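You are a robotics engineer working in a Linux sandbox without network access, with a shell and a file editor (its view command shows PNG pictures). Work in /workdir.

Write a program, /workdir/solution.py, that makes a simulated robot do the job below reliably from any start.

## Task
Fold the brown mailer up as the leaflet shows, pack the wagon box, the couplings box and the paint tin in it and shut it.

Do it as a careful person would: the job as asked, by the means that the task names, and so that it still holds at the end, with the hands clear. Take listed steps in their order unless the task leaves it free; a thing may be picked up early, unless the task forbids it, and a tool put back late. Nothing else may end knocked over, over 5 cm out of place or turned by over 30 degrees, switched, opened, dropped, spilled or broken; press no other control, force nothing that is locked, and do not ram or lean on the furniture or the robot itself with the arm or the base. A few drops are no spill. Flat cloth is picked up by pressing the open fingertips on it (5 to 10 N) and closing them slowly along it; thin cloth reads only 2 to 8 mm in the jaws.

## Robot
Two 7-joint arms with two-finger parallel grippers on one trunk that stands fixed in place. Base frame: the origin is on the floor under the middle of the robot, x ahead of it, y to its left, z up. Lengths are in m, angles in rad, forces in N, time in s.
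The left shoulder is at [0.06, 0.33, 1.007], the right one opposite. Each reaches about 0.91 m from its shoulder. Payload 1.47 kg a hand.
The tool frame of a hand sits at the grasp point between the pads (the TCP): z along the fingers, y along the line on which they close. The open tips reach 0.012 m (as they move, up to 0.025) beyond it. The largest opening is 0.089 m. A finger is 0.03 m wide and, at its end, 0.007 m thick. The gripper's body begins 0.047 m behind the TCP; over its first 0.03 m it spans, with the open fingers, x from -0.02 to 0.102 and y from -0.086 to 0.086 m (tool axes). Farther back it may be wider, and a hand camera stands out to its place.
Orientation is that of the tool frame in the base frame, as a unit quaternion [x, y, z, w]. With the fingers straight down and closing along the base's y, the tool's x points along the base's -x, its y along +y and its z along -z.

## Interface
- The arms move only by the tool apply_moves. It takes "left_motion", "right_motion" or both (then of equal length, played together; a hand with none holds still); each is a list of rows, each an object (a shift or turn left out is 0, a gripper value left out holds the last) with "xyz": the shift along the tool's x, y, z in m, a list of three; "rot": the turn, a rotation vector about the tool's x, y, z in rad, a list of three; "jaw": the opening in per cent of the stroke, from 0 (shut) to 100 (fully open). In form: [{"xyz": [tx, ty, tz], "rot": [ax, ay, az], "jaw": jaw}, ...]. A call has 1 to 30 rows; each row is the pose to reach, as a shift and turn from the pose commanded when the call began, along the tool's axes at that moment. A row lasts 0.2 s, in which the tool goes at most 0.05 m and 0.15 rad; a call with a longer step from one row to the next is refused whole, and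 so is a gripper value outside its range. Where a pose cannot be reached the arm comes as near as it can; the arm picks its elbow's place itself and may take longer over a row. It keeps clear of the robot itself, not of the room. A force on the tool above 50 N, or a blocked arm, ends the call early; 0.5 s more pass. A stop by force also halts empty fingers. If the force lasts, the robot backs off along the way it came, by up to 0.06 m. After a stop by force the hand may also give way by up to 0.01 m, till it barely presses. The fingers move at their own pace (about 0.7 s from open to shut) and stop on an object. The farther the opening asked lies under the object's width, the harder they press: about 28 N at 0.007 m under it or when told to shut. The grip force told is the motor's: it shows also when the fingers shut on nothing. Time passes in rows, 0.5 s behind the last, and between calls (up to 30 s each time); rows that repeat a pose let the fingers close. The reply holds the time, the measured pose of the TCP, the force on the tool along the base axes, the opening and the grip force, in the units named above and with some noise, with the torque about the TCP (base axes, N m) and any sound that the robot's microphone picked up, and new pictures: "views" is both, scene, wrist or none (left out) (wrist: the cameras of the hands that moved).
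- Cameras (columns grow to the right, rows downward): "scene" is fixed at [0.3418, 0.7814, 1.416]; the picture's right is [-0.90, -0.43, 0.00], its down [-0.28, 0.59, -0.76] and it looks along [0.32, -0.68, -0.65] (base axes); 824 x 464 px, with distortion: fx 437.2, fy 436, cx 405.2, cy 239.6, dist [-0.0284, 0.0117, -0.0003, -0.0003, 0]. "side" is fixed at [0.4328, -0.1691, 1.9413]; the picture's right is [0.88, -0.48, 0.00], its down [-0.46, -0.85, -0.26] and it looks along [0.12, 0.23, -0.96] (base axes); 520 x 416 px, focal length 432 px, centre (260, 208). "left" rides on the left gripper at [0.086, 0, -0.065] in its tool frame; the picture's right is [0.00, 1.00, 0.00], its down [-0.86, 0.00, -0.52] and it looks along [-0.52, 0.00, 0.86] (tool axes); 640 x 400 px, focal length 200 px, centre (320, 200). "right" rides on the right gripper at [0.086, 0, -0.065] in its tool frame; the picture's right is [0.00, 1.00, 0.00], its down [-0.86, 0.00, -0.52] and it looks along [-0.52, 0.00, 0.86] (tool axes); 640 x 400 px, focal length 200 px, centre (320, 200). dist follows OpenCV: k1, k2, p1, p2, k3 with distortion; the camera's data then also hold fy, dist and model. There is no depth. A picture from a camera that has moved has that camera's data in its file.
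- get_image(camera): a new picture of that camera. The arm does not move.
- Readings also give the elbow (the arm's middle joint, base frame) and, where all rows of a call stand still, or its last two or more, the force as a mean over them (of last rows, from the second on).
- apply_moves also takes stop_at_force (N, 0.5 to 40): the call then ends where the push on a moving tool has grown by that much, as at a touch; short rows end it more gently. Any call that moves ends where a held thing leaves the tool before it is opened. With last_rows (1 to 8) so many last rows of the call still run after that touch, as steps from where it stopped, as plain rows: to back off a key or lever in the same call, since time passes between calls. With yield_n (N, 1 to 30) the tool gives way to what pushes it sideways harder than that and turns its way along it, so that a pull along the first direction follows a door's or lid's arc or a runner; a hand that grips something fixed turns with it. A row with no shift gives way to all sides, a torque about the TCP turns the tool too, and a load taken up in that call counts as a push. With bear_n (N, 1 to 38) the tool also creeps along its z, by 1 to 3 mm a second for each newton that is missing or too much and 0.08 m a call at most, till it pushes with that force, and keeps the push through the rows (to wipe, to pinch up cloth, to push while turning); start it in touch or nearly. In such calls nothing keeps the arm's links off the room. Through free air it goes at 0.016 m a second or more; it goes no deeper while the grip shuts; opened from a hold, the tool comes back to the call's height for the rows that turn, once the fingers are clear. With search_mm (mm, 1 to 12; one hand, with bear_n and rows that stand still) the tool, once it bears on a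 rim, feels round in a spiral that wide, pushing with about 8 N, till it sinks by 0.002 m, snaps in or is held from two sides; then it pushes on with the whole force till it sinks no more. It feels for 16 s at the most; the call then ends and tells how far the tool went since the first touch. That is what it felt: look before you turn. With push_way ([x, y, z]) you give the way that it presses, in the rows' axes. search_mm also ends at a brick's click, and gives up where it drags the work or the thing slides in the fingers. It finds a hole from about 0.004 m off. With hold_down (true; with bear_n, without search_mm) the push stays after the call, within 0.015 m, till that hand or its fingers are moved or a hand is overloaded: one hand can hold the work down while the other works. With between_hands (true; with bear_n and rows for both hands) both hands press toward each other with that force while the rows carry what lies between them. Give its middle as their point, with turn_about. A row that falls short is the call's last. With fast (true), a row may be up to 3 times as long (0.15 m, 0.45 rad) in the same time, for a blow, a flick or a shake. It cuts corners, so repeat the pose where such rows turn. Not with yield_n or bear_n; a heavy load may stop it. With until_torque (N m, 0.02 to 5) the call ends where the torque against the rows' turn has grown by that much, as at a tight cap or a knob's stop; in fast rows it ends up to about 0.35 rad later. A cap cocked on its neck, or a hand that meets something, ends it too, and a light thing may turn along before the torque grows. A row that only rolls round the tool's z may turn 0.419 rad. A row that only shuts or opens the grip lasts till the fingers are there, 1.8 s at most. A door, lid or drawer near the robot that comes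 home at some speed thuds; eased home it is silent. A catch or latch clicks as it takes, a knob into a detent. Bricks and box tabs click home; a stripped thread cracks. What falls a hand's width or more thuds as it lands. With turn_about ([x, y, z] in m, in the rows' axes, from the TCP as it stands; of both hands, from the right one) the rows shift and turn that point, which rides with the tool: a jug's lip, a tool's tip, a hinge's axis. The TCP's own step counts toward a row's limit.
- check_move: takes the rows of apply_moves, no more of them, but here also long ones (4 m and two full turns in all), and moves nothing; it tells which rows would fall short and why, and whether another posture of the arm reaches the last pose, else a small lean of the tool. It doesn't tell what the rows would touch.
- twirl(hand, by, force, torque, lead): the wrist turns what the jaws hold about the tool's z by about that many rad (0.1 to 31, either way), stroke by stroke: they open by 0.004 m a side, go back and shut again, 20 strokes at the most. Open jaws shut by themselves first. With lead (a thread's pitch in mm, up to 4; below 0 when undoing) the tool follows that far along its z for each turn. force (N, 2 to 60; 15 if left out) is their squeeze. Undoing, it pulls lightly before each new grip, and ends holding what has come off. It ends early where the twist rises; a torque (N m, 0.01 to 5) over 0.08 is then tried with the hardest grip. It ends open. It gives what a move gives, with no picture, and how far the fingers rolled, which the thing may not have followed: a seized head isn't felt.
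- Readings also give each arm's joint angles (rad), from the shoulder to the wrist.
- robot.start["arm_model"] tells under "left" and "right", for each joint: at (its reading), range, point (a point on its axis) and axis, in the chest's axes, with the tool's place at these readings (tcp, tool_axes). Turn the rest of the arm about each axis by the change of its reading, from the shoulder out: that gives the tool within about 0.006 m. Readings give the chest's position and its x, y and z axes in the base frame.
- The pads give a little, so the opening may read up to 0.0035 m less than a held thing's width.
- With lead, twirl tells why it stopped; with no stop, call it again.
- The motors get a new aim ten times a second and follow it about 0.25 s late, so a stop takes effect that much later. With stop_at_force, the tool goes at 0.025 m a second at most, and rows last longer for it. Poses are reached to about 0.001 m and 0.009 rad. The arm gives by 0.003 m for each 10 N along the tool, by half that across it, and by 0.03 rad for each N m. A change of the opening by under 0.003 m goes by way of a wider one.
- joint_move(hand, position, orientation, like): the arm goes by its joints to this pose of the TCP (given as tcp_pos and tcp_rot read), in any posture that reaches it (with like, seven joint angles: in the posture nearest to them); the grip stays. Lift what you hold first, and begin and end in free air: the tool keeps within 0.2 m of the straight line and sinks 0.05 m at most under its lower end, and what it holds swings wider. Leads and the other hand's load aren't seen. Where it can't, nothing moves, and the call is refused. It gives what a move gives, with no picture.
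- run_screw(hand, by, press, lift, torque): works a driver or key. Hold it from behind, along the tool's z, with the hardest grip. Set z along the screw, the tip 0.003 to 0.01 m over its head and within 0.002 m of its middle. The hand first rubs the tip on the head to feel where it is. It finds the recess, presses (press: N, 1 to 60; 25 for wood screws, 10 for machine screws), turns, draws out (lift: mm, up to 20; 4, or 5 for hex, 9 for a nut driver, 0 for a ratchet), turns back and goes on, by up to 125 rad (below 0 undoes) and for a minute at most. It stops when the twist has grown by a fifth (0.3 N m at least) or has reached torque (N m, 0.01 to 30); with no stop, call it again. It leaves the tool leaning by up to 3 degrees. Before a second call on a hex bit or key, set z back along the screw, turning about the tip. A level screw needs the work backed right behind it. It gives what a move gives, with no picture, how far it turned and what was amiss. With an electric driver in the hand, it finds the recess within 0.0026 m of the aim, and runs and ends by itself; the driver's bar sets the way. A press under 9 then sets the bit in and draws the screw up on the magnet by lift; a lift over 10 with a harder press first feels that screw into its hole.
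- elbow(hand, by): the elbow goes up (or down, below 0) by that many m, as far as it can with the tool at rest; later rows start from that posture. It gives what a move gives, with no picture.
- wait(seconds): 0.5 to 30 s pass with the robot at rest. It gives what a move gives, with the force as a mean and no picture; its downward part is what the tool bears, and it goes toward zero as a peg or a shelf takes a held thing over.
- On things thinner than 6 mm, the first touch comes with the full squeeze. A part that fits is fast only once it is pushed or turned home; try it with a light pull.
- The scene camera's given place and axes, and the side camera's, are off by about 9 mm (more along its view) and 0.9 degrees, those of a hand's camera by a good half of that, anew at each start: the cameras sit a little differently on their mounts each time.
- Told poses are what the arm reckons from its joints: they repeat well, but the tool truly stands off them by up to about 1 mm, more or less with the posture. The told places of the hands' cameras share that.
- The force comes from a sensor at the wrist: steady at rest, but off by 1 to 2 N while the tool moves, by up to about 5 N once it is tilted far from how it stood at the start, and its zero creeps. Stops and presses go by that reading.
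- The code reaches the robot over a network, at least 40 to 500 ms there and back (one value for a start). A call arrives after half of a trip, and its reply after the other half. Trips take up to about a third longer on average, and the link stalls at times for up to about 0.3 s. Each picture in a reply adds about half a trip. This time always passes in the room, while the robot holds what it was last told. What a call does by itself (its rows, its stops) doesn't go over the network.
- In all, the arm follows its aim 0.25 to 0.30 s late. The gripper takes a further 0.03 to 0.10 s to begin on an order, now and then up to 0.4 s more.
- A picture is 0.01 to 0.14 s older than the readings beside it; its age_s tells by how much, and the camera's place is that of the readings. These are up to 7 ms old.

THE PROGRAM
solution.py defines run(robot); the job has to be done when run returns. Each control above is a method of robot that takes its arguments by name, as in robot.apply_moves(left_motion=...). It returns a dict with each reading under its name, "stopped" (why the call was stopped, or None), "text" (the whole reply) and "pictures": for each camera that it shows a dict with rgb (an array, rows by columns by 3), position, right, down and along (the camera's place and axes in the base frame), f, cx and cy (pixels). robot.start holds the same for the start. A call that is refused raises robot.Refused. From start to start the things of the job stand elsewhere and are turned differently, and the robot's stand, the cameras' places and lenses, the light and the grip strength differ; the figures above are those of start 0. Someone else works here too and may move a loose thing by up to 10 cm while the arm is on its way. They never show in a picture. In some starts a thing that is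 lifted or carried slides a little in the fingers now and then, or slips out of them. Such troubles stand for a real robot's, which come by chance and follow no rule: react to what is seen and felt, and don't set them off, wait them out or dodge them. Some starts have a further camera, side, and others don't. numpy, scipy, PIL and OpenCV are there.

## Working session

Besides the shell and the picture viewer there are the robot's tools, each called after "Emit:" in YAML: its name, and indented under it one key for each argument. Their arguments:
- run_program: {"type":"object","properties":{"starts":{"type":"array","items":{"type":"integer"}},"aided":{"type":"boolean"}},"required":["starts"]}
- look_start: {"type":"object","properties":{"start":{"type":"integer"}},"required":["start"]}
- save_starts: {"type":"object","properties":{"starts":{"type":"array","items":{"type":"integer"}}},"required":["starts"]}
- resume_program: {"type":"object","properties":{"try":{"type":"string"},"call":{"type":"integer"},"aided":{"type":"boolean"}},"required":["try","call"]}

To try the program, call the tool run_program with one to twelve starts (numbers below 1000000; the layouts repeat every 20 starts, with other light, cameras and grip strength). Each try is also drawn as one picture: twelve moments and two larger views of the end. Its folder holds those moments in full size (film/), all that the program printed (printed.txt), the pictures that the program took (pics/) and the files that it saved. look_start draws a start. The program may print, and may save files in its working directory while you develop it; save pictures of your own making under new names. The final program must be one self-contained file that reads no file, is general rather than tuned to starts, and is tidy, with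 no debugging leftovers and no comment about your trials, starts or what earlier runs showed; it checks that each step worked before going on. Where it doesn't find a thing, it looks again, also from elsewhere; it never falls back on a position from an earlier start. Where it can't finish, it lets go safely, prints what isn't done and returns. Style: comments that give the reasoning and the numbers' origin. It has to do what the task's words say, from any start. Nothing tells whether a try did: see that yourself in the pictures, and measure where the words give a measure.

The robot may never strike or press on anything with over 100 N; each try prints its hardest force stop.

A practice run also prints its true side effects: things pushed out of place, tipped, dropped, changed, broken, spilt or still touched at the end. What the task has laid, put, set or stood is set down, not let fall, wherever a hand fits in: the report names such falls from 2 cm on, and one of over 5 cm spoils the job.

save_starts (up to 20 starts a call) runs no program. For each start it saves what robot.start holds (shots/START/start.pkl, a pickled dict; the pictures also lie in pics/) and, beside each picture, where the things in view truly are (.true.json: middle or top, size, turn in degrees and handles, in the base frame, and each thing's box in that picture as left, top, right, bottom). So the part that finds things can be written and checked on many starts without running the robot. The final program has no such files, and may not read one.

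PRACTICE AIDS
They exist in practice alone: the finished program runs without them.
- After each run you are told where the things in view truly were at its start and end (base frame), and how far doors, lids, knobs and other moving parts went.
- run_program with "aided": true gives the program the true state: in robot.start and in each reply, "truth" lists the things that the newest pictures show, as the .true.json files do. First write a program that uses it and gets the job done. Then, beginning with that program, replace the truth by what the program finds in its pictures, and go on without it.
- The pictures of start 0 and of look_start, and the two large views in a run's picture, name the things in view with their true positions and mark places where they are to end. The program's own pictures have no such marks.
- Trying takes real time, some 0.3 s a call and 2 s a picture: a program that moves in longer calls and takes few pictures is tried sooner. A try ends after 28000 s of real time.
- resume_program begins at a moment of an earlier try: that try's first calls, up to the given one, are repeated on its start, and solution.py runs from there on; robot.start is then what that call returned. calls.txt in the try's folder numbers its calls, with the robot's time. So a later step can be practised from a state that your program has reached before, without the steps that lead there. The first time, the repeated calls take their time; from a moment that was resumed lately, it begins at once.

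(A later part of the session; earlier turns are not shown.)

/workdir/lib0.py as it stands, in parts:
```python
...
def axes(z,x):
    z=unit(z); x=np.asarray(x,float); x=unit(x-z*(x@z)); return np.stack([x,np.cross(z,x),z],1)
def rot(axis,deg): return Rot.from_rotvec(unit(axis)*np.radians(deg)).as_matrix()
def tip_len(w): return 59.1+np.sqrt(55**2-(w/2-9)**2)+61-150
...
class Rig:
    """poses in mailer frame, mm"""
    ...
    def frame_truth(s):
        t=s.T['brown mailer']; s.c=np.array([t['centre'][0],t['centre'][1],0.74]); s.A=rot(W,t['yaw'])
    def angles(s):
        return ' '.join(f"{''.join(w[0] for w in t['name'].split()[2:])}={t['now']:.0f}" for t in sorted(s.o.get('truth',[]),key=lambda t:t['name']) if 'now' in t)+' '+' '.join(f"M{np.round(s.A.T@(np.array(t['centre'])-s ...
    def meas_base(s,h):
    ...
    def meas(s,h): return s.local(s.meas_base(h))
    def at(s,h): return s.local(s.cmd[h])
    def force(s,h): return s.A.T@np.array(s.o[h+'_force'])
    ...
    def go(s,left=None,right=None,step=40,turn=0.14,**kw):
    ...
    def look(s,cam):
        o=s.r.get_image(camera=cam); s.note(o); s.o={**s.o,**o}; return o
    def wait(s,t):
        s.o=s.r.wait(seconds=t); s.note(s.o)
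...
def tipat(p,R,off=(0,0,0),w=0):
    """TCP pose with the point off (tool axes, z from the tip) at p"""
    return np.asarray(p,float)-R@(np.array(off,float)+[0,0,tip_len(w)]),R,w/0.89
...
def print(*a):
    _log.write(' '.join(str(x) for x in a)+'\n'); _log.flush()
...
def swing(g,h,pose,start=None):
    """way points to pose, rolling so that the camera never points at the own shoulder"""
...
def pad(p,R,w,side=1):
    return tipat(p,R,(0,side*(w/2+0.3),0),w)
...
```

```bash
cd /workdir; for n in 013 014 017 018; do echo "== $n"; sed -n '/^def run/,$p' runs/${n}_start4/solution.py; done; ./lg 3 | cut -c1-220; ./lg 6 | cut -c1-220
```

```text
== 013
def run(robot):
    g=Rig(robot); g.frame_truth()
    RL=rot(V,-30)@axes(-W,V)
    R0=axes(-W,U)   # y = z x x = -V : +y finger is the front one
    RR=rot(U,8)@R0
    g.go(left=swing(g,"left",tipat((-50,30,220),RL)),right=swing(g,"right",pad((300,-100,220),RR,89))); joints(g)
    g.go(left=[tipat((-5,30,120),RL),tipat((-5,30,12),RL)],right=[pad((30,-125,120),RR,89)])
    g.go(left=[tipat((-5,30,-2),RL)],stop_at_force=3,step=2); 
    hold(g,'left',20); g.say('hold'); joints(g)
    g.go(right=[pad((30,-125,6),RR,89)])
    g.go(right=[pad((30,-125,-4),RR,89)],stop_at_force=3,step=1); g.say('table')
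    dz=g.at('right')[0][2]-pad((30,-125,0),RR,89)[0][2]; print(dz)
    P=lambda v,z,a=8,w=89: pad((30,v,z+dz),rot(U,a)@R0,w)
    g.go(right=[P(-120,0.7),P(-114,0.5)],step=2); g.say('edge')
    for v,z in [(-112,0.5),(-112,3),(-112,6),(-111,10),(-109,15),(-105,18),(-95,18)]:
        g.go(right=[P(v,z)]*2,step=1.5); g.say(f'{v},{z}')
    for v,w in [(-85,75),(-75,60),(-65,45),(-55,35)]:
        g.go(right=[P(v,20,8,w)]*3,step=5); g.say(f'v{v}',['right'])
        g.go(right=[P(v-25,20,8,min(89,w+25))]*3,step=10); g.say(f'   rel',[])
    g.look('scene')
    g.wait(3); g.say('3s',[])
    g.wait(20); g.say('20s',[])
== 014
def run(robot):
    g=Rig(robot); g.frame_truth()
    RL=rot(V,-30)@axes(-W,V)
    R0=axes(-W,U)   # y = z x x = -V : +y finger is the front one
    RR=rot(U,8)@R0
    g.go(left=swing(g,"left",tipat((-50,30,220),RL)),right=swing(g,"right",pad((300,-100,220),RR,89)))
    g.go(left=[tipat((-5,30,120),RL),tipat((-5,30,12),RL)],right=[pad((30,-125,120),RR,89)])
    g.go(left=[tipat((-5,30,-2),RL)],stop_at_force=3,step=2); 
    hold(g,'left',25)
    for a,z0 in [(3.5,-0.8),(3.5,0.3),(12,-0.8)]:
        RR=rot(U,a)@R0
        g.go(right=[pad((30,-126,15),RR,89),pad((30,-126,5),RR,89)])
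        g.go(right=[pad((30,-126,-4),RR,89)],stop_at_force=3,step=1)
        dz=g.at('right')[0][2]-pad((30,-126,0),RR,89)[0][2]; print('tilt',a,z0,'dz',round(dz,1))
        P=lambda v,z: pad((30,v,z+dz),RR,89)
        for v,z in [(-121,0),(-119,0),(-117.5,0),(-116,0),(-114.5,0),(-113,0),(-111,0),(-110,3),(-109,7),(-107,12)]:
            g.go(right=[P(v,z+z0)]*2,step=1.5)
            print(v,z,'at',(g.meas('right')[0]-P(0,0)[0])[1:],'F',g.force('right'),g.angles())
        g.go(right=[P(-128,15)],step=5); print('rel',g.angles())
== 017
def run(robot):
    g=Rig(robot); g.frame_truth()
    RL=rot(V,-30)@axes(-W,V)
    R0=axes(-W,U)   # y = z x x = -V : +y finger is the front one
    RR=rot(U,3.5)@R0
    g.go(left=swing(g,"left",tipat((-50,30,220),RL)),right=swing(g,"right",pad((300,-100,220),RR,89)))
    g.go(left=[tipat((-5,30,120),RL),tipat((-5,30,12),RL)],right=[pad((30,-125,120),RR,89)])
    g.go(left=[tipat((-5,30,-2),RL)],stop_at_force=3,step=2); 
    p,R=g.at('left'); g.go(left=[(p-4*W,R)],step=2); g.say('hold',['left'])
    g.go(right=[pad((30,-126,15),RR,89),pad((30,-126,5),RR,89)])
    g.go(right=[pad((30,-126,-4),RR,89)],stop_at_force=3,step=1)
    dz=g.at('right')[0][2]-pad((30,-126,0),RR,89)[0][2]
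    P=lambda v,z,w=89: pad((30,v,z+dz),RR,w)
    arc=lambda a,r: P(-56.5-r*np.cos(np.radians(a)),r*np.sin(np.radians(a))*61/r)
    g.go(right=[P(-125,-0.8),P(-108,-0.8)],step=2); g.say('push')
    for aa in ([3,6,9],[12,15,18],[21,24,27],[30,33,36],[39,42,45]):
        g.go(right=[arc(a,51-a*0.1) for a in aa],step=4); g.say(f'{aa[-1]}'); print((g.meas('right')[0]-P(0,0)[0])[1:])
    q,R=g.at('right')
    g.go(right=[(q-25*V,R)],step=5); g.say('rel')
    g.look('scene')
    g.wait(3); g.say('3s',[])
    g.wait(20); g.say('20s',[])
== 018
def run(robot):
    g=Rig(robot); g.frame_truth()
    RL=rot(V,-30)@axes(-W,V)
    R0=axes(-W,U)   # y = z x x = -V : +y finger is the front one
    RR=rot(U,3.5)@R0
    g.go(left=swing(g,"left",tipat((-50,30,220),RL)),right=swing(g,"right",pad((300,-100,220),RR,89)))
    g.go(left=[tipat((-5,30,120),RL),tipat((-5,30,12),RL)],right=[pad((30,-125,120),RR,89),pad((30,-126,6),RR,89)])
    g.go(right=[pad((30,-126,-4),RR,89)],stop_at_force=3,step=1)
    dz=g.at('right')[0][2]-pad((30,-126,0),RR,89)[0][2]
    g.go(left=[tipat((-5,30,-2),RL)],stop_at_force=3,step=2); 
    p,R=g.at('left'); H=[(p-7*W,R)]
    g.go(left=H,step=2); g.say('hold',['left'])
    P=lambda v,z,w=89: pad((30,v,z+dz),RR,w)
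    arc=lambda a,r: P(-56.5-r*np.cos(np.radians(a)),r*np.sin(np.radians(a))*61/r)
    g.go(left=H,right=[P(-125,-0.8),P(-108,-0.8)],step=2); g.say('push')
    for aa in ([3,6,9],[12,15,18],[21,24,27],[30,33,36],[39,42,45]):
        g.go(left=H,right=[arc(a,51-a*0.1) for a in aa],step=4); g.say(f'{aa[-1]}'); print((g.meas('right')[0]-P(0,0)[0])[1:])
    q,R=g.at('right')
    g.go(left=H,right=[(q-25*V,R)],step=5); g.say('rel')
    g.look('scene')
    g.wait(3); g.say('3s',['left'])
    g.wait(20); g.say('20s',['left'])
runs/017_start4
hold t=14 L p[-16.9 30.4 25.1] e[0.4 0. 3. ] F[-1.7 -2.1 8. ] | M[1. -0. 1.] -64.0 0 | 
push t=20 L p[-17.3 30.5 25.9] e[-0. 0.1 3.8] F[-0.3 0.3 2.3] R p[29.9 -66.2 15.1] e[-0.1 -2.2 0.7] F[0.2 -3.3 4.2] w89.1 | M[-0. 7. 1.] -64.0 0 | 
9 t=22 L p[-17.1 30.6 25.9] e[0.1 0.3 3.8] F[0.4 0.5 2.2] R p[30.1 -62.6 25.3] e[0.1 -0.6 0.6] F[0.1 0.4 -0.1] w88.8 | fw=1 M[-0. 9. 1.] -63.0 0 | 
[-106.6 10.1]
18 t=23 L p[-17. 30.6 25.9] e[0.2 0.2 3.8] F[0.5 0.3 2.6] R p[29.7 -59.5 33.9] e[-0.3 -0.1 -0.2] F[0.3 0.3 0.2] w88.8 | fw=1 M[-0. 9. 1.] -63.0 0 | 
[-103.4 18.7]
27 t=24 L p[-17. 30.6 25.9] e[0.2 0.2 3.8] F[0.3 0.5 2.2] R p[30.2 -55.7 43. ] e[0.2 -0.1 0.1] F[0.2 -0.1 -0.2] w88.8 | fw=1 M[-0. 9. 1.] -63.0 0 | 
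[-99.6 27.8]
36 t=25 L p[-17. 30.6 25.9] e[0.2 0.2 3.8] F[0.5 0.5 2.1] R p[30.4 -50.6 51.8] e[0.4 0.2 0.7] F[0.5 0.1 0. ] w88.8 | fw=1 M[-0. 9. 1.] -63.0 0 | 
[-94.6 36.6]
45 t=27 L p[-17. 30.6 25.9] e[0.2 0.2 3.8] F[0.6 0.3 2.4] R p[30.3 -46. 58.2] e[0.3 -0.6 -0.1] F[-0.4 -0. 0. ] w88.8 | fw=1 M[-0. 9. 1.] -63.0 0 | 
[-90. 43.]
rel t=28 L p[-17.1 30.5 25.9] e[0.2 0.1 3.8] F[0.7 0.5 2.2] R p[30.3 -70.7 58.6] e[0.3 -0.3 0.3] F[-0.1 0. 0. ] w88.8 | fw=1 M[-0. 9. 1.] -63.0 0 | 
3s t=32 | fw=1 M[-0. 9. 1.] -63.0 0 | 
20s t=53 | fw=1 M[-0. 9. 1.] -63.0 0 | 
runs/014_start4
tilt 3.5 -0.8 dz 0.5
-121 0 at [-120. 0.] F [0.3 -0.3 2.4] M[1. 0. 1.] -64.0 0
-119 0 at [-119.4 -0.4] F [-0.4 -1.3 2.8] M[1. 0. 1.] -64.0 0
-117.5 0 at [-118.3 -0.4] F [0.5 -1.6 3.4] M[1. 0. 1.] -64.0 0
-116 0 at [-116.4 -0.3] F [0.1 -1.5 3.4] M[1. 0. 1.] -64.0 0
-114.5 0 at [-115.9 -0.4] F [0.7 -3.2 4.2] M[1. 0. 1.] -64.0 0
-113 0 at [-115.6 -0.7] F [0.4 -5.2 4. ] M[2. 1. 1.] -64.0 0
-111 0 at [-115. -0.9] F [1. -8. 4.8] M[2. 1. 1.] -64.0 0
-110 3 at [-113.8 -0.3] F [0.6 -6.4 0.3] M[2. 2. 1.] -64.0 0
-109 7 at [-113.5 2.2] F [1.3 -6.9 -0.6] fw=2 M[3. 3. 1.] -64.0 0
-107 12 at [-111.7 5.5] F [-0. 0.4 -0.2] M[3. 5. 1.] -64.0 0
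rel M[3. 5. 1.] -64.0 0
tilt 3.5 0.3 dz 0.4
-121 0 at [-121.2 0.2] F [0.1 0.2 -0.2] M[3. 5. 1.] -64.0 0
-119 0 at [-119.2 0.2] F [0.1 0.2 0.1] M[3. 5. 1.] -64.0 0
-117.5 0 at [-117.7 0.4] F [0.2 0.1 0.2] M[3. 5. 1.] -64.0 0
-116 0 at [-116.3 0.1] F [0.3 0.2 0.2] M[3. 5. 1.] -64.0 0
-114.5 0 at [-114.8 0.4] F [0.1 0.2 -0.1] M[3. 5. 1.] -64.0 0
-113 0 at [-112.9 0.5] F [0.1 0.3 0. ] M[3. 5. 1.] -64.0 0
-111 0 at [-111.6 0.4] F [-0.1 0.3 -0.1] M[3. 5. 1.] -64.0 0
-110 3 at [-109.6 3.7] F [0.1 0.3 0.1] M[3. 5. 1.] -64.0 0
-109 7 at [-108.6 7.3] F [-0. 0.1 -0.3] M[3. 5. 1.] -64.0 0
-107 12 at [-106.7 12.5] F [0.1 0.3 0. ] M[3. 5. 1.] -64.0 0
rel M[3. 5. 1.] -64.0 0
tilt 12 -0.8 dz 1.4
-121 0 at [-121. -0.2] F [0.7 -1.1 2.9] M[3. 5. 1.] -64.0 0
-119 0 at [-119.3 -0.5] F [0.8 -1.3 3. ] M[3. 5. 1.] -64.0 0
-117.5 0 at [-117.8 -0.3] F [0.6 -1.4 3.7] M[3. 5. 1.] -64.0 0
-116 0 at [-115.8 -0.3] F [-0.2 0.4 0.9] M[3. 5. 1.] -64.0 0
-114.5 0 at [-115.3 -0.5] F [1. -1.2 3.2] M[3. 5. 1.] -64.0 0
-113 0 at [-112.9 -0.3] F [-0. -0.3 1. ] M[3. 5. 1.] -64.0 0
-111 0 at [-110.6 -0.3] F [0.5 -0.8 2.5] M[3. 5. 1.] -64.0 0
-110 3 at [-109.3 2. ] F [0.4 0.3 0.1] M[3. 6. 1.] -63.0 0
-109 7 at [-108. 6.1] F [0.1 0.3 0.1] M[3. 6. 1.] -63.0 0
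-107 12 at [-106.1 11.2] F [0.2 0.4 0.5] M[3. 6. 1.] -63.0 0
rel M[3. 6. 1.] -63.0 0
```

```bash
cd /workdir; sed -i "s/{t\['now'\]:.0f}/{t['now']:.1f}/" lib0.py; sed -i 's/ \[a-z\]+=-?0\\b\/\/g/ [a-z]+=-?0\\.[0-2]\\b\/\/g/' lg; cat lg
cat > exp.py <<'E'
def run(robot):
    g=Rig(robot); g.frame_truth()
    RL=rot(V,-35)@axes(-W,V)
    R0=axes(-W,U)   # y = z x x = -V : +y finger is the front one
    RR=rot(U,3.5)@R0
    g.go(left=swing(g,"left",tipat((-50,-15,220),RL)),right=swing(g,"right",pad((300,-100,220),RR,89)))
    g.go(left=[tipat((-10,-15,120),RL),tipat((-10,-15,12),RL)],right=[pad((30,-125,120),RR,89),pad((30,-126,6),RR,89)])
    g.go(right=[pad((30,-126,-4),RR,89)],stop_at_force=3,step=1)
    dz=g.at('right')[0][2]-pad((30,-126,0),RR,89)[0][2]; print('dz',dz)
    g.go(left=[tipat((-10,-15,-2),RL)],stop_at_force=3,step=2); 
    p,R=g.at('left'); H=[(p-9*W,R)]
    g.go(left=H,step=2); g.say('hold',['left'])
    P=lambda v,z,b=3.5,w=89: pad((30,v,z+dz),rot(U,b)@R0,w)
    def say(t):
        p,R=g.meas('right'); q=p+R@[0,44.8,tip_len(89)]
        print(t,'tip',q[1:]-[0,dz],'F',g.force('right')[1:],'H',g.force('left')[1:],g.angles(),g.o['stopped'] or '')
    g.go(left=H,right=[P(-123,-0.8),P(-110,-0.8)],step=2); say('push')
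    g.go(left=H,right=[P(-110,6)],step=2); say('up')
    g.go(left=H,right=[P(-119,4)],step=1); say('let')
    g.go(left=H,right=[P(-121,-0.8)],step=2); say('down')
    g.go(left=H,right=[P(-110,-0.8)],step=2); say('push')
    g.go(left=H,right=[P(-110,5,10)],step=2); say('up')
    g.go(left=H,right=[P(-110,10,25)],step=2); say('up')
    arc=lambda a,r,b: P(-56.5-r*np.cos(np.radians(a)),r*np.sin(np.radians(a))+2,b)
    for a in (15,22,30,38,46,55):
        g.go(left=H,right=[arc(a,54,35)],step=3); say(a)
    q,R=g.at('right')
    g.go(left=H,right=[(q-25*V-15*W,R)],step=3); say('rel')
    g.look('scene')
    g.wait(3); g.say('3s',['left'])
    g.wait(20); g.say('20s',['left'])
E
cat lib0.py exp.py > solution.py
```

```text
#!/bin/bash
d=$(ls -d runs/* | tail -${1:-1} | head -1); echo $d; sed -E 's/ [a-z]+=-?0\.[0-2]\b//g; s/: the force on the tool changed.*//; s/ w0.0//g; s/\[ +/[/g; s/  +/ /g' $d/log.txt
```

Emit:
run_program:
  starts: [4]
  aided: true

```text
start 4: the program ran to its end; ended at 66 s after 23 calls; force stops 0; side effects: mailer is still touched; picture: runs/020_start4/film.png
truly, at the start (base frame, m): brown mailer middle [0.45, 0.115, 0.741], turned -64.0 degrees; wagon box middle [0.698, -0.181, 0.761], turned -59.0 degrees; brown mailer inside top [0.453, 0.116, 0.743], turned -64.0 degrees; couplings box middle [0.632, -0.226, 0.756], turned -70.0 degrees; paint tin middle [0.556, -0.243, 0.761], turned -63.0 degrees; brown mailer left outer wall middle [0.395, 0.226, 0.741], turned to -0.0 degrees (shut 90.0, open 0.0); brown mailer left back ear middle [0.476, 0.255, 0.741], turned to 0.0 degrees (shut 90.0, open 0.0); brown mailer left wall top middle [0.381, 0.257, 0.741], turned to 0.0 degrees (shut 90.0, open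 0.0); brown mailer back wall middle [0.528, 0.153, 0.741], turned to -0.0 degrees (shut 90.0, open 0.0); brown mailer left front ear middle [0.322, 0.181, 0.741], turned to -0.0 degrees (shut 90.0, open 0.0); brown mailer front wall middle [0.372, 0.077, 0.741], turned to 0.0 degrees (shut 90.0, open 0.0); brown mailer left inner wall middle [0.366, 0.287, 0.741], turned to 0.0 degrees (shut 90.0, open 0.0); brown mailer left lid wing middle [0.56, 0.284, 0.741], turned to 0.0 degrees (shut 90.0, open 0.0); brown mailer lid middle [0.605, 0.19, 0.741], turned to -0.0 degrees (shut 90.0, open 0.0); brown mailer right outer wall middle [0.504, 0.003, 0.741], turned to -0.0 degrees (shut 90.0, open 0.0); brown mailer right back ear middle [0.577, 0.049, 0.741], turned to 0.0 degrees (shut 90.0, open 0.0)
truly, at the end (base frame, m): brown mailer middle [0.454, 0.115, 0.741], turned -63.0 degrees; wagon box middle [0.698, -0.181, 0.761], turned -59.0 degrees; brown mailer inside top [0.458, 0.117, 0.743], turned -63.0 degrees; couplings box middle [0.632, -0.226, 0.756], turned -70.0 degrees; paint tin middle [0.556, -0.243, 0.761], turned -63.0 degrees; brown mailer front wall middle [0.377, 0.076, 0.742], turned to 0.5 degrees (shut 90.0, open 0.0); brown mailer left outer wall middle [0.399, 0.226, 0.742], turned to 0.1 degrees (shut 90.0, open 0.0); brown mailer back wall middle [0.532, 0.154, 0.741], turned to 0.0 degrees (shut 90.0, open 0.0); brown mailer right front ear middle [0.429, -0.026, 0.742], turned to 0.0 degrees (shut 90.0, open 0.0); brown mailer left front ear middle [0.326, 0.179, 0.742], turned to 0.0 degrees (shut 90.0, open 0.0); brown mailer left wall top middle [0.383, 0.256, 0.742], turned to -0.0 degrees (shut 90.0, open 0.0); brown mailer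 left back ear middle [0.479, 0.256, 0.742], turned to 0.0 degrees (shut 90.0, open 0.0); brown mailer right outer wall middle [0.51, 0.004, 0.741], turned to 0.0 degrees (shut 90.0, open 0.0); brown mailer left inner wall middle [0.368, 0.286, 0.742], turned to -0.0 degrees (shut 90.0, open 0.0); brown mailer right wall top middle [0.525, -0.026, 0.742], turned to -0.0 degrees (shut 90.0, open 0.0); brown mailer right back ear middle [0.582, 0.051, 0.742], turned to 0.0 degrees (shut 90.0, open 0.0)
truly, parts that move: brown mailer left outer wall turns from 90 (shut) to 0 (open) degrees: -0 at the start, -0 to 0.1 on the way, 0.1 at the end; brown mailer left back ear turns from 90 (shut) to 0 (open) degrees: 0 at the start, 0 to 0 on the way, 0 at the end; brown mailer left wall top turns from 90 (shut) to 0 (open) degrees: 0 at the start, 0 to 0 on the way, -0 at the end; brown mailer back wall turns from 90 (shut) to 0 (open) degrees: -0 at the start, -0 to -0 on the way, 0 at the end; brown mailer left front ear turns from 90 (shut) to 0 (open) degrees: -0 at the start, -0 to -0 on the way, 0 at the end; brown mailer front wall turns from 90 (shut) to 0 (open) degrees: 0 at the start, 0 to 4 on the way, 0.5 at the end; brown mailer left inner wall turns from 90 (shut) to 0 (open) degrees: 0 at the start, 0 to 0 on the way, -0 at the end; brown mailer left lid wing turns from 90 (shut) to 0 (open) degrees: 0 at the start, 0 to 0 on the way, 0 at the end
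```

```bash
cd /workdir; ./lg
```

```text
runs/020_start4
dz 0.5786833971596064
hold t=17 L p[-23.3 -14.8 23.3] e[0.3 0.1 7.1] F[-5.4 -5.1 19.9] | M[1. -0. 1.] -64.0 0 | 
push tip [-114.2 -0. ] F [-7.4 4.4] H [-1.6 17.9] M[1. 3. 1.] -64.0 0 
up tip [-113.2 3.2] F [-4.2 -0.7] H [-1. 17.4] fw=3.1 M[1. 3. 1.] -64.0 0 
let tip [-119.2 4.2] F [0.5 -0.1] H [-0.8 17.6] fw=0.9 M[1. 3. 1.] -64.0 0 
down tip [-120.7 -0.1] F [0.2 1.6] H [-1. 17.3] fw=0.9 M[1. 3. 1.] -64.0 0 
push tip [-113.3 -0.2] F [-5.5 3. ] H [-1. 17.7] fw=0.8 M[1. 3. 1.] -64.0 0 
up tip [-112.6 3.4] F [-2.6 -1.4] H [-0.4 17.2] fw=4.0 M[2. 4. 1.] -63.0 0 
up tip [-110. 10.7] F [0.4 0.5] H [-0.3 17. ] fw=0.5 M[2. 4. 1.] -63.0 0 
15 tip [-108.6 15.9] F [0.7 0.5] H [-0.1 16.8] fw=0.5 M[2. 4. 1.] -63.0 0 
22 tip [-107. 22.] F [0.4 0.8] H [-0.2 17. ] fw=0.5 M[2. 4. 1.] -63.0 0 
30 tip [-103.1 29.3] F [0.9 0.8] H [-0.4 17.2] fw=0.5 M[2. 4. 1.] -63.0 0 
38 tip [-99.5 35. ] F [0.4 1. ] H [-0.4 16.9] fw=0.5 M[2. 4. 1.] -63.0 0 
46 tip [-93.9 41.1] F [0.7 0.4] H [-0.1 16.8] fw=0.5 M[2. 4. 1.] -63.0 0 
55 tip [-87.9 46.9] F [0.9 0.9] H [-0.2 17.1] fw=0.5 M[2. 4. 1.] -63.0 0 
rel tip [-112.6 31.8] F [0.9 0.8] H [-0.2 16.9] fw=0.5 M[2. 4. 1.] -63.0 0 
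3s t=45 L p[-22.1 -12. 23.5] e[1.5 2.8 7.3] F[-2.2 -0.2 16.6] | fw=0.5 M[2. 4. 1.] -63.0 0 | 
20s t=66 L p[-21.8 -11.9 23.5] e[1.8 2.9 7.3] F[-1.7 -0.2 16.6] | fw=0.5 M[2. 4. 1.] -63.0 0 | 
```

```bash
cd /workdir; python3 - <<'E'
s=open('exp.py').read()
a=s.index("    g.go(left=H,right=[P(-121,-0.8)]")
b=s.index("    q,R=g.at('right')")
s=s[:a]+'''    g.go(left=H,right=[P(-121,-0.8)],step=2); say('down')
    g.go(left=H,right=[P(-104,-0.8)],step=2); say('push')
    g.go(left=H,right=[P(-103,4,6)],step=2); say('up')
    g.go(left=H,right=[P(-102,7,12)],step=2); say('up')
    g.go(left=H,right=[P(-102,9,18)],step=2); say('up')
    g.go(left=H,right=[P(-102,11,25)],step=2); say('up')
    arc=lambda a,r,b: P(-56.5-r*np.cos(np.radians(a)),r*np.sin(np.radians(a))+2,b)
    for a in (15,22,30,38,46,55):
        g.go(left=H,right=[arc(a,46,35)],step=3); say(a)
'''+s[b:]
open('exp.py','w').write(s)
E
cat lib0.py exp.py > solution.py
```

```text
(no output)
```

Emit:
run_program:
  starts: [4]
  aided: true

```text
start 4: the program ran to its end; ended at 68 s after 25 calls; force stops 0; side effects: mailer is still touched; picture: runs/021_start4/film.png
truly, at the start (base frame, m): brown mailer middle [0.45, 0.115, 0.741], turned -64.0 degrees; wagon box middle [0.698, -0.181, 0.761], turned -59.0 degrees; brown mailer inside top [0.453, 0.116, 0.743], turned -64.0 degrees; couplings box middle [0.632, -0.226, 0.756], turned -70.0 degrees; paint tin middle [0.556, -0.243, 0.761], turned -63.0 degrees; brown mailer left outer wall middle [0.395, 0.226, 0.741], turned to -0.0 degrees (shut 90.0, open 0.0); brown mailer left back ear middle [0.476, 0.255, 0.741], turned to 0.0 degrees (shut 90.0, open 0.0); brown mailer left wall top middle [0.381, 0.257, 0.741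], turned to 0.0 degrees (shut 90.0, open 0.0); brown mailer back wall middle [0.528, 0.153, 0.741], turned to -0.0 degrees (shut 90.0, open 0.0); brown mailer left front ear middle [0.322, 0.181, 0.741], turned to -0.0 degrees (shut 90.0, open 0.0); brown mailer front wall middle [0.372, 0.077, 0.741], turned to 0.0 degrees (shut 90.0, open 0.0); brown mailer left inner wall middle [0.366, 0.287, 0.741], turned to 0.0 degrees (shut 90.0, open 0.0); brown mailer left lid wing middle [0.56, 0.284, 0.741], turned to 0.0 degrees (shut 90.0, open 0.0); brown mailer lid middle [0.605, 0.19, 0.741], turned to -0.0 degrees (shut 90.0, open 0.0); brown mailer right outer wall middle [0.504, 0.003, 0.741], turned to -0.0 degrees (shut 90.0, open 0.0); brown mailer right back ear middle [0.577, 0.049, 0.741], turned to 0.0 degrees (shut 90.0, open 0.0)
truly, at the end (base frame, m): brown mailer middle [0.459, 0.118, 0.741], turned -62.0 degrees; wagon box middle [0.698, -0.181, 0.761], turned -59.0 degrees; brown mailer inside top [0.463, 0.119, 0.743], turned -62.0 degrees; couplings box middle [0.632, -0.226, 0.756], turned -70.0 degrees; paint tin middle [0.556, -0.243, 0.761], turned -63.0 degrees; brown mailer front wall middle [0.383, 0.077, 0.741], turned to 0.0 degrees (shut 90.0, open 0.0); brown mailer left outer wall middle [0.402, 0.227, 0.742], turned to 0.6 degrees (shut 90.0, open 0.0); brown mailer right front ear middle [0.437, -0.024, 0.742], turned to 0.0 degrees (shut 90.0, open 0.0); brown mailer back wall middle [0.537, 0.158, 0.742], turned to 0.0 degrees (shut 90.0, open 0.0); brown mailer left front ear middle [0.33, 0.18, 0.742], turned to 0.0 degrees (shut 90.0, open 0.0); brown mailer left wall top middle [0.386, 0.257, 0.742], turned to -0.0 degrees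 (shut 90.0, open 0.0); brown mailer left back ear middle [0.482, 0.259, 0.742], turned to 0.0 degrees (shut 90.0, open 0.0); brown mailer right outer wall middle [0.517, 0.008, 0.742], turned to 0.1 degrees (shut 90.0, open 0.0); brown mailer left inner wall middle [0.371, 0.287, 0.743], turned to -0.0 degrees (shut 90.0, open 0.0); brown mailer right wall top middle [0.533, -0.022, 0.742], turned to -0.0 degrees (shut 90.0, open 0.0); brown mailer right back ear middle [0.589, 0.056, 0.742], turned to 0.0 degrees (shut 90.0, open 0.0)
truly, parts that move: brown mailer left outer wall turns from 90 (shut) to 0 (open) degrees: -0 at the start, -0 to 0.7 on the way, 0.6 at the end; brown mailer left back ear turns from 90 (shut) to 0 (open) degrees: 0 at the start, 0 to 0 on the way, 0 at the end; brown mailer left wall top turns from 90 (shut) to 0 (open) degrees: 0 at the start, 0 to 0 on the way, -0 at the end; brown mailer back wall turns from 90 (shut) to 0 (open) degrees: -0 at the start, -0 to -0 on the way, 0 at the end; brown mailer left front ear turns from 90 (shut) to 0 (open) degrees: -0 at the start, -0 to -0 on the way, 0 at the end; brown mailer front wall turns from 90 (shut) to 0 (open) degrees: 0 at the start, 0 to 10.2 on the way, 0 at the end; brown mailer left inner wall turns from 90 (shut) to 0 (open) degrees: 0 at the start, 0 to 0 on the way, -0 at the end; brown mailer left lid wing turns from 90 (shut) to 0 (open) degrees: 0 at the start, 0 to 0 on the way, 0 at the end
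```

```bash
cd /workdir; ./lg
```

```text
runs/021_start4
dz 0.5786833971596064
hold t=17 L p[-23.3 -14.8 23.3] e[0.3 0.1 7.1] F[-5.4 -5.1 19.9] | M[1. -0. 1.] -64.0 0 | 
push tip [-114.2 -0. ] F [-7.4 4.4] H [-1.6 17.9] M[1. 3. 1.] -64.0 0 
up tip [-113.2 3.2] F [-4.2 -0.7] H [-1. 17.4] fw=3.1 M[1. 3. 1.] -64.0 0 
let tip [-119.2 4.2] F [0.5 -0.1] H [-0.8 17.6] fw=0.9 M[1. 3. 1.] -64.0 0 
down tip [-120.7 -0.1] F [0.2 1.6] H [-1. 17.3] fw=0.9 M[1. 3. 1.] -64.0 0 
push tip [-110.2 -0.3] F [-10.7 6.2] H [1.3 15.5] fw=0.6 row=0.3 M[2. 6. 1.] -63.0 0 
up tip [-108. 1.6] F [-5.8 -0.7] H [2.3 15.8] fw=2.3 M[2. 8. 1.] -63.0 0 
up tip [-107. 4.6] F [-6.2 -0.5] H [2.4 15.8] fw=4.9 low=0.4 M[2. 8. 1.] -63.0 0 
up tip [-107. 6.] F [-5.4 -1.4] H [2.8 15.4] fw=6.2 low=0.4 M[1. 9. 1.] -63.0 0 
up tip [-106.2 9. ] F [-4.4 -1.2] H [2.9 15.1] fw=8.5 low=0.4 M[1. 9. 1.] -63.0 0 
15 tip [-104.7 12.4] F [-5.1 -0.3] H [2.3 15.8] fw=10.2 low=0.5 M[1. 9. 1.] -62.0 0 
22 tip [-99.5 19.2] F [0.9 0.5] H [1.8 15.5] low=0.7 M[2. 10. 1.] -62.0 0 
30 tip [-96.2 25.1] F [0.7 0.3] H [1.7 16.5] low=0.7 M[2. 10. 1.] -62.0 0 
38 tip [-92.8 30.1] F [0.6 0.7] H [2. 15.6] low=0.7 M[2. 10. 1.] -62.0 0 
46 tip [-88.4 35.2] F [0.6 0.7] H [2.1 15.7] low=0.7 M[2. 10. 1.] -62.0 0 
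55 tip [-82.8 40. ] F [0.8 0.9] H [1.6 16.3] low=0.7 M[1. 9. 1.] -62.0 0 
rel tip [-108.1 24.5] F [0.8 0.9] H [1.7 15.4] low=0.7 M[1. 9. 1.] -62.0 0 
3s t=47 L p[-21.7 -11.2 23.6] e[1.9 3.6 7.4] F[-1.6 1.8 15.4] | low=0.7 M[1. 9. 1.] -62.0 0 | 
20s t=68 L p[-21.6 -11.4 23.6] e[2. 3.5 7.4] F[-1.4 1.6 15.4] | low=0.6 M[1. 9. 1.] -62.0 0 | 
```

```bash
cd /workdir; cat > exp.py <<'E'
def run(robot):
    g=Rig(robot); g.frame_truth()
    RL=rot(V,-35)@axes(-W,V)
    R0=axes(-W,V)   # +y finger is the right one
    RR=rot(V,3.5)@R0
    g.go(left=swing(g,"left",tipat((-50,0,220),RL)),right=swing(g,"right",pad((300,0,220),RR,89)))
    g.go(left=[tipat((40,0,120),RL),tipat((40,0,12),RL)],right=[pad((230,0,120),RR,89),pad((230,0,6),RR,89)])
    g.go(right=[pad((230,0,-4),RR,89)],stop_at_force=3,step=1)
    dz=g.at('right')[0][2]-pad((230,0,0),RR,89)[0][2]; print('dz',dz)
    g.go(left=[tipat((40,0,-2),RL)],stop_at_force=3,step=2); 
    p,R=g.at('left'); H=[(p-9*W,R)]
    g.go(left=H,step=2); g.say('hold',['left'])
    P=lambda u,z,b=3.5,w=89: pad((u,0,z+dz),rot(V,b)@R0,w)
    def say(t):
        p,R=g.meas('right'); q=p+R@[0,44.8,tip_len(89)]
        print(t,'tip',q[[0,2]]-[0,dz],'F',g.force('right')[[0,2]],'H',g.force('left')[[0,2]],g.angles(),g.o['stopped'] or '')
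    g.go(left=H,right=[P(227,-0.8),P(213,-0.8)],step=2); say('push')
    for u,z,b in [(213,6,8),(212,14,15),(210,22,22),(207,30,30),(203,38,35),(198,46,40),(192,54,40),(185,62,40),(177,70,40)]:
        g.go(left=H,right=[P(u,z,b)],step=2); say(f'{u} {z}')
    g.go(left=H,right=[P(200,55,40),P(235,35,40)],step=4); say('rel')
    g.look('scene')
    g.wait(3); g.say('3s',['left'])
    g.wait(20); g.say('20s',['left'])
E
cat lib0.py exp.py > solution.py
```

```text
(no output)
```

Emit:
run_program:
  starts: [4]
  aided: true

```text
start 4: the program ran to its end; ended at 61 s after 19 calls; force stops 0; side effects: mailer is still touched; picture: runs/022_start4/film.png
truly, at the start (base frame, m): brown mailer middle [0.45, 0.115, 0.741], turned -64.0 degrees; wagon box middle [0.698, -0.181, 0.761], turned -59.0 degrees; brown mailer inside top [0.453, 0.116, 0.743], turned -64.0 degrees; couplings box middle [0.632, -0.226, 0.756], turned -70.0 degrees; paint tin middle [0.556, -0.243, 0.761], turned -63.0 degrees; brown mailer left outer wall middle [0.395, 0.226, 0.741], turned to -0.0 degrees (shut 90.0, open 0.0); brown mailer left back ear middle [0.476, 0.255, 0.741], turned to 0.0 degrees (shut 90.0, open 0.0); brown mailer left wall top middle [0.381, 0.257, 0.741], turned to 0.0 degrees (shut 90.0, open 0.0); brown mailer back wall middle [0.528, 0.153, 0.741], turned to -0.0 degrees (shut 90.0, open 0.0); brown mailer left front ear middle [0.322, 0.181, 0.741], turned to -0.0 degrees (shut 90.0, open 0.0); brown mailer front wall middle [0.372, 0.077, 0.741], turned to 0.0 degrees (shut 90.0, open 0.0); brown mailer left inner wall middle [0.366, 0.287, 0.741], turned to 0.0 degrees (shut 90.0, open 0.0); brown mailer left lid wing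 middle [0.56, 0.284, 0.741], turned to 0.0 degrees (shut 90.0, open 0.0); brown mailer lid middle [0.605, 0.19, 0.741], turned to -0.0 degrees (shut 90.0, open 0.0); brown mailer right outer wall middle [0.504, 0.003, 0.741], turned to -0.0 degrees (shut 90.0, open 0.0); brown mailer right back ear middle [0.577, 0.049, 0.741], turned to 0.0 degrees (shut 90.0, open 0.0)
truly, at the end (base frame, m): brown mailer middle [0.451, 0.114, 0.741], turned -64.0 degrees; wagon box middle [0.698, -0.181, 0.761], turned -59.0 degrees; brown mailer inside top [0.455, 0.116, 0.743], turned -64.0 degrees; couplings box middle [0.632, -0.226, 0.756], turned -70.0 degrees; paint tin middle [0.556, -0.243, 0.761], turned -63.0 degrees; brown mailer right inner wall middle [0.533, -0.055, 0.755], turned to 18.3 degrees (shut 90.0, open 0.0); brown mailer right wall top middle [0.52, -0.028, 0.742], turned to 7.3 degrees (shut 90.0, open 0.0); brown mailer front wall middle [0.373, 0.076, 0.742], turned to 0.0 degrees (shut 90.0, open 0.0); brown mailer back wall middle [0.529, 0.152, 0.741], turned to 0.0 degrees (shut 90.0, open 0.0); brown mailer right outer wall middle [0.505, 0.003, 0.742], turned to 0.0 degrees (shut 90.0, open 0.0); brown mailer right back ear middle [0.578, 0.048, 0.742], turned to 0.0 degrees (shut 90.0, open 0.0); brown mailer right front ear middle [0.424, -0.026, 0.742], turned to 0.0 degrees (shut 90.0, open 0.0); brown mailer left outer wall middle [0.397, 0.226, 0.741], turned to 0.0 degrees (shut 90.0, open 0.0); brown mailer left back ear middle [0.478, 0.255, 0.742], turned to 0.0 degrees (shut 90.0, open 0.0); brown mailer left front ear middle [0.324, 0.18, 0.742], turned to 0.0 degrees (shut 90.0, open 0.0); brown mailer lid middle [0.606, 0.19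, 0.742], turned to -0.0 degrees (shut 90.0, open 0.0)
truly, parts that move: brown mailer left outer wall turns from 90 (shut) to 0 (open) degrees: -0 at the start, -0 to -0 on the way, 0 at the end; brown mailer left back ear turns from 90 (shut) to 0 (open) degrees: 0 at the start, 0 to 0 on the way, 0 at the end; brown mailer left wall top turns from 90 (shut) to 0 (open) degrees: 0 at the start, 0 to 0 on the way, 0 at the end; brown mailer back wall turns from 90 (shut) to 0 (open) degrees: -0 at the start, -0 to -0 on the way, 0 at the end; brown mailer left front ear turns from 90 (shut) to 0 (open) degrees: -0 at the start, -0 to -0 on the way, 0 at the end; brown mailer front wall turns from 90 (shut) to 0 (open) degrees: 0 at the start, 0 to 0 on the way, 0 at the end; brown mailer left inner wall turns from 90 (shut) to 0 (open) degrees: 0 at the start, 0 to 0 on the way, 0 at the end; brown mailer left lid wing turns from 90 (shut) to 0 (open) degrees: 0 at the start, 0 to 0 on the way, 0 at the end
```

```bash
cd /workdir; ./lg
```

```text
runs/022_start4
dz 0.5786833971596064
hold t=13 L p[26.8 -0. 23.5] e[0.5 0.1 7.4] F[-5. -4.3 17.8] | M[1. -0. 1.] -64.0 0 | 
push tip [221.6 0.2] F [10.5 0.4] H [-4.8 17.3] M[1. -0. 1.] -64.0 0 
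213 6 tip [220.7 7.3] F [9.6 0.4] H [-4.6 17.1] riw=3.3 rwt=3.2 M[1. -0. 1.] -64.0 0 
212 14 tip [219. 15.6] F [8.5 1.1] H [-5.2 17.5] riw=7.3 rwt=7.1 M[0. 0. 1.] -64.0 0 
210 22 tip [216.4 23.6] F [7.8 1.2] H [-4.5 17.1] riw=11.1 rwt=11.0 M[0. 0. 1.] -64.0 0 
207 30 tip [212.5 32.1] F [6. 1.3] H [-4.8 17.8] riw=14.9 rwt=15.0 M[0. 0. 1.] -64.0 0 
203 38 tip [207.5 40.1] F [4.8 1.5] H [-5.2 17.7] riw=21.8 rwt=17.0 M[0. 0. 1.] -64.0 0 
198 46 tip [200.3 47.9] F [3.7 1.6] H [-5. 17.7] riw=30.2 rwt=18.3 M[0. 0. 1.] -64.0 0 
192 54 tip [194.6 55.2] F [2.7 0.7] H [-4.7 17.1] riw=34.0 row=1.9 rwt=19.3 M[0. 0. 1.] -64.0 0 
185 62 tip [186.5 62.8] F [2. 1.1] H [-4.6 17.4] riw=38.7 row=4.4 rwt=20.7 M[0. 0. 1.] -64.0 0 
177 70 tip [177.6 71.2] F [0.9 0.3] H [-4.6 17.2] riw=42.0 row=8.5 rwt=21.8 M[0. 1. 1.] -64.0 0 
rel tip [234.8 35.8] F [-0.7 -0.8] H [-4.4 16.9] riw=18.3 rwt=7.3 M[0. 1. 1.] -64.0 0 
3s t=41 L p[27.2 0.6 23.5] e[0.9 0.8 7.4] F[-4. -2.8 16.6] | riw=18.3 rwt=7.3 M[1. 0. 1.] -64.0 0 | 
20s t=61 L p[27.7 0.9 23.6] e[1.4 1. 7.5] F[-2.9 -2.1 15.9] | riw=18.3 rwt=7.3 M[1. 0. 1.] -64.0 0 | 
```

```bash
cd /workdir; cat runs/022_start4/calls.txt | tail -5
cat > exp.py <<'E'
def run(robot):
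    g=Rig(robot); g.c=np.array([0.4505,0.1145,0.74]); g.A=rot(W,-64)
    p,R=g.meas('left'); RL=R
    g.go(left=[(p+10*W,R),(p+10*W-60*U,R)],right=[tipat((260,0,40),rot(V,55)@axes(-W,V))])
    p,R=g.at('left'); H=[(p-17*W,R)]
    P=lambda a,r,b: tipat((93.2+r*np.cos(np.radians(a)),0,1.5+r*np.sin(np.radians(a))),rot(V,b)@axes(-W,V))
    def say(t):
        print(t,'F',g.force('right')[[0,2]],'H',g.force('left')[[0,2]],g.angles(),g.o['stopped'] or '')
    g.go(left=H,right=[P(3,140,55),P(3,105,55)],step=5); say('in')
    for a in (15,30,45):
        g.go(left=H,right=[P(a,105,55)],step=5); say(a)
    g.go(left=H,right=[P(15,105,55)],step=8); say('   rel')
    g.go(left=H,right=[P(45,105,55),P(45,52,50)],step=8); say(45)
    last=45
    for a in (60,75,90,105,120,135,150,160):
        b=max(0,50-(a-60)*0.4)
        g.go(left=H,right=[P(x,52,b) for x in np.arange(last,a+1,15)],step=8); say(a)
        last=max(30,a-60)
        g.go(left=H,right=[P(x,52,50) for x in np.arange(a-15,last-1,-15)],step=8); say('   rel')
    g.look('scene')
    g.wait(30); g.say('30s',[])
E
cat lib0.py exp.py > solution.py
```

```text
15 32.7 s apply_moves
16 37.0 s apply_moves
17 37.0 s get_image
18 40.7 s wait
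19 61.3 s wait
```

Emit:
resume_program:
  try: "runs/022_start4"
  call: 18
  aided: true

```text
start 4: the program ran to its end; ended at 130 s after 25 calls; force stops 0; side effects: mailer is still touched; picture: runs/023_start4/film.png
truly, at the start (base frame, m): brown mailer middle [0.45, 0.115, 0.741], turned -64.0 degrees; wagon box middle [0.698, -0.181, 0.761], turned -59.0 degrees; brown mailer inside top [0.453, 0.116, 0.743], turned -64.0 degrees; couplings box middle [0.632, -0.226, 0.756], turned -70.0 degrees; paint tin middle [0.556, -0.243, 0.761], turned -63.0 degrees; brown mailer left outer wall middle [0.395, 0.226, 0.741], turned to -0.0 degrees (shut 90.0, open 0.0); brown mailer left back ear middle [0.476, 0.255, 0.741], turned to 0.0 degrees (shut 90.0, open 0.0); brown mailer left wall top middle [0.381, 0.257, 0.741], turned to 0.0 degrees (shut 90.0, open 0.0); brown mailer back wall middle [0.528, 0.153, 0.741], turned to -0.0 degrees (shut 90.0, open 0.0); brown mailer left front ear middle [0.322, 0.181, 0.741], turned to -0.0 degrees (shut 90.0, open 0.0); brown mailer front wall middle [0.372, 0.077, 0.741], turned to 0.0 degrees (shut 90.0, open 0.0); brown mailer left inner wall middle [0.366, 0.287, 0.741], turned to 0.0 degrees (shut 90.0, open 0.0); brown mailer left lid wing middle [0.56, 0.284, 0.741], turned to 0.0 degrees (shut 90.0, open 0.0); brown mailer lid middle [0.605, 0.19, 0.741], turned to -0.0 degrees (shut 90.0, open 0.0); brown mailer right outer wall middle [0.504, 0.003, 0.741], turned to -0.0 degrees (shut 90.0, open 0.0); brown mailer right back ear middle [0.577, 0.049, 0.741], turned to 0.0 degrees (shut 90.0, open 0.0)
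truly, at the end (base frame, m): brown mailer middle [0.453, 0.114, 0.741], turned -64.0 degrees; wagon box middle [0.684, -0.166, 0.761], turned -66.0 degrees; brown mailer inside top [0.457, 0.116, 0.743], turned -64.0 degrees; couplings box middle [0.612, -0.203, 0.756], turned -77.0 degrees; paint tin middle [0.535, -0.21, 0.761], turned -70.0 degrees; brown mailer right outer wall middle [0.507, 0.002, 0.744], turned to 5.1 degrees (shut 90.0, open 0.0); brown mailer right inner wall middle [0.528, -0.042, 0.776], turned to 54.2 degrees (shut 90.0, open 0.0); brown mailer right wall top middle [0.521, -0.028, 0.748], turned to 6.1 degrees (shut 90.0, open 0.0); brown mailer front wall middle [0.375, 0.077, 0.742], turned to 0.0 degrees (shut 90.0, open 0.0); brown mailer left outer wall middle [0.4, 0.226, 0.742], turned to 0.1 degrees (shut 90.0, open 0.0); brown mailer back wall middle [0.532, 0.152, 0.741], turned to 0.0 degrees (shut 90.0, open 0.0); brown mailer right front ear middle [0.426, -0.027, 0.742], turned to 0.0 degrees (shut 90.0, open 0.0); brown mailer right back ear middle [0.58, 0.048, 0.742], turned to 0.0 degrees (shut 90.0, open 0.0); brown mailer left front ear middle [0.326, 0.181, 0.742], turned to 0.0 degrees (shut 90.0, open 0.0); brown mailer left back ear middle [0.481, 0.255, 0.742], turned to 0.0 degrees (shut 90.0, open 0.0); brown mailer left wall top middle [0.385, 0.256, 0.742], turned to -0.0 degrees (shut 90.0, open 0.0)
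truly, parts that move: brown mailer left outer wall turns from 90 (shut) to 0 (open) degrees: -0 at the start, -0 to 0.1 on the way, 0.1 at the end; brown mailer left back ear turns from 90 (shut) to 0 (open) degrees: 0 at the start, 0 to 0 on the way, 0 at the end; brown mailer left wall top turns from 90 (shut) to 0 (open) degrees: 0 at the start, 0 to 0 on the way, -0 at the end; brown mailer back wall turns from 90 (shut) to 0 (open) degrees: -0 at the start, -0 to -0 on the way, 0 at the end; brown mailer left front ear turns from 90 (shut) to 0 (open) degrees: -0 at the start, -0 to -0 on the way, 0 at the end; brown mailer front wall turns from 90 (shut) to 0 (open) degrees: 0 at the start, 0 to 0 on the way, 0 at the end; brown mailer left inner wall turns from 90 (shut) to 0 (open) degrees: 0 at the start, 0 to 0 on the way, -0 at the end; brown mailer left lid wing turns from 90 (shut) to 0 (open) degrees: 0 at the start, 0 to 0 on the way, 0 at the end
```

```bash
cd /workdir; ./lg
```

```text
runs/023_start4
in F [4.4 6.3] H [-8.1 33.8] riw=19.5 row=2.2 rwt=8.9 M[-0. 1. 1.] -64.0 0 
15 F [-0.6 -1.7] H [-7.9 33.9] riw=23.3 row=9.3 rwt=11.5 M[-0. 1. 1.] -64.0 0 
30 F [0.1 -0.9] H [-6.6 33.7] riw=30.7 row=16.7 rwt=16.0 M[-0. 1. 1.] -64.0 0 
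45 F [0.3 -1.3] H [-6.3 33.6] riw=33.8 row=27.1 rwt=17.6 M[0. 2. 1.] -64.0 0 
 rel F [-1. -0.8] H [-6.8 34.4] riw=20.7 row=12.0 rwt=9.5 M[0. 2. 1.] -64.0 0 
45 F [1.8 0.8] H [-5.6 33.3] riw=114.8 row=14.2 rwt=24.6 M[0. 2. 1.] -64.0 0 
60 F [0.9 0.5] H [-6.4 34.8] riw=115.0 row=14.9 rwt=20.4 M[0. 2. 1.] -64.0 0 
 rel F [0.7 2.1] H [-4.8 32.4] riw=118.5 rwt=17.6 M[0. 2. 1.] -64.0 0 
75 F [0.2 -0.2] H [-5.5 33.2] riw=119.1 row=12.5 rwt=19.1 M[0. 2. 1.] -64.0 0 
 rel F [-0.4 1.4] H [-6.2 33.5] riw=121.6 rwt=16.7 M[0. 2. 1.] -64.0 0 
90 F [-0.7 -0.4] H [-5.9 33.2] riw=71.3 row=9.3 rwt=9.2 M[0. 2. 1.] -64.0 0 
 rel F [4.2 4.7] H [-5.3 33. ] riw=43.7 M[0. 2. 1.] -64.0 0 
105 F [-0.2 -0.2] H [-5.6 33.8] riw=54.6 row=5.2 rwt=6.0 M[0. 2. 1.] -64.0 0 
 rel F [-0.2 -0.3] H [-5.5 33. ] riw=35.0 rwt=2.3 M[0. 2. 1.] -64.0 0 
120 F [-0.3 -0.2] H [-5.3 32.9] riw=54.2 row=5.2 rwt=6.1 M[1. 1. 1.] -64.0 0 
 rel F [-1.2 -0.7] H [-5.4 32.8] riw=39.9 row=1.8 rwt=4.3 M[1. 1. 1.] -64.0 0 
135 F [-0.2 -0.2] H [-4.3 31.7] riw=54.2 row=5.1 rwt=6.0 M[1. 1. 1.] -64.0 0 
 rel F [-1.2 -1.1] H [-5. 32.6] riw=48.7 row=3.5 rwt=5.3 M[1. 1. 1.] -64.0 0 
150 F [-0.5 -0.4] H [-4.6 31.6] riw=54.2 row=5.1 rwt=6.0 M[2. 2. 1.] -64.0 0 
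 rel F [-0.8 -1.1] H [-4.6 31.8] riw=54.2 row=5.1 rwt=6.0 M[2. 2. 1.] -64.0 0 
160 F [-0.4 -0.3] H [-4.1 31.8] riw=54.2 row=5.1 rwt=6.0 M[2. 2. 1.] -64.0 0 
 rel F [-0.9 -0.8] H [-4. 31.8] riw=54.2 row=5.1 rwt=6.0 M[2. 2. 1.] -64.0 0 
30s t=130 | riw=54.2 row=5.1 rwt=6.1 M[2. 2. 1.] -64.0 0 | 
```

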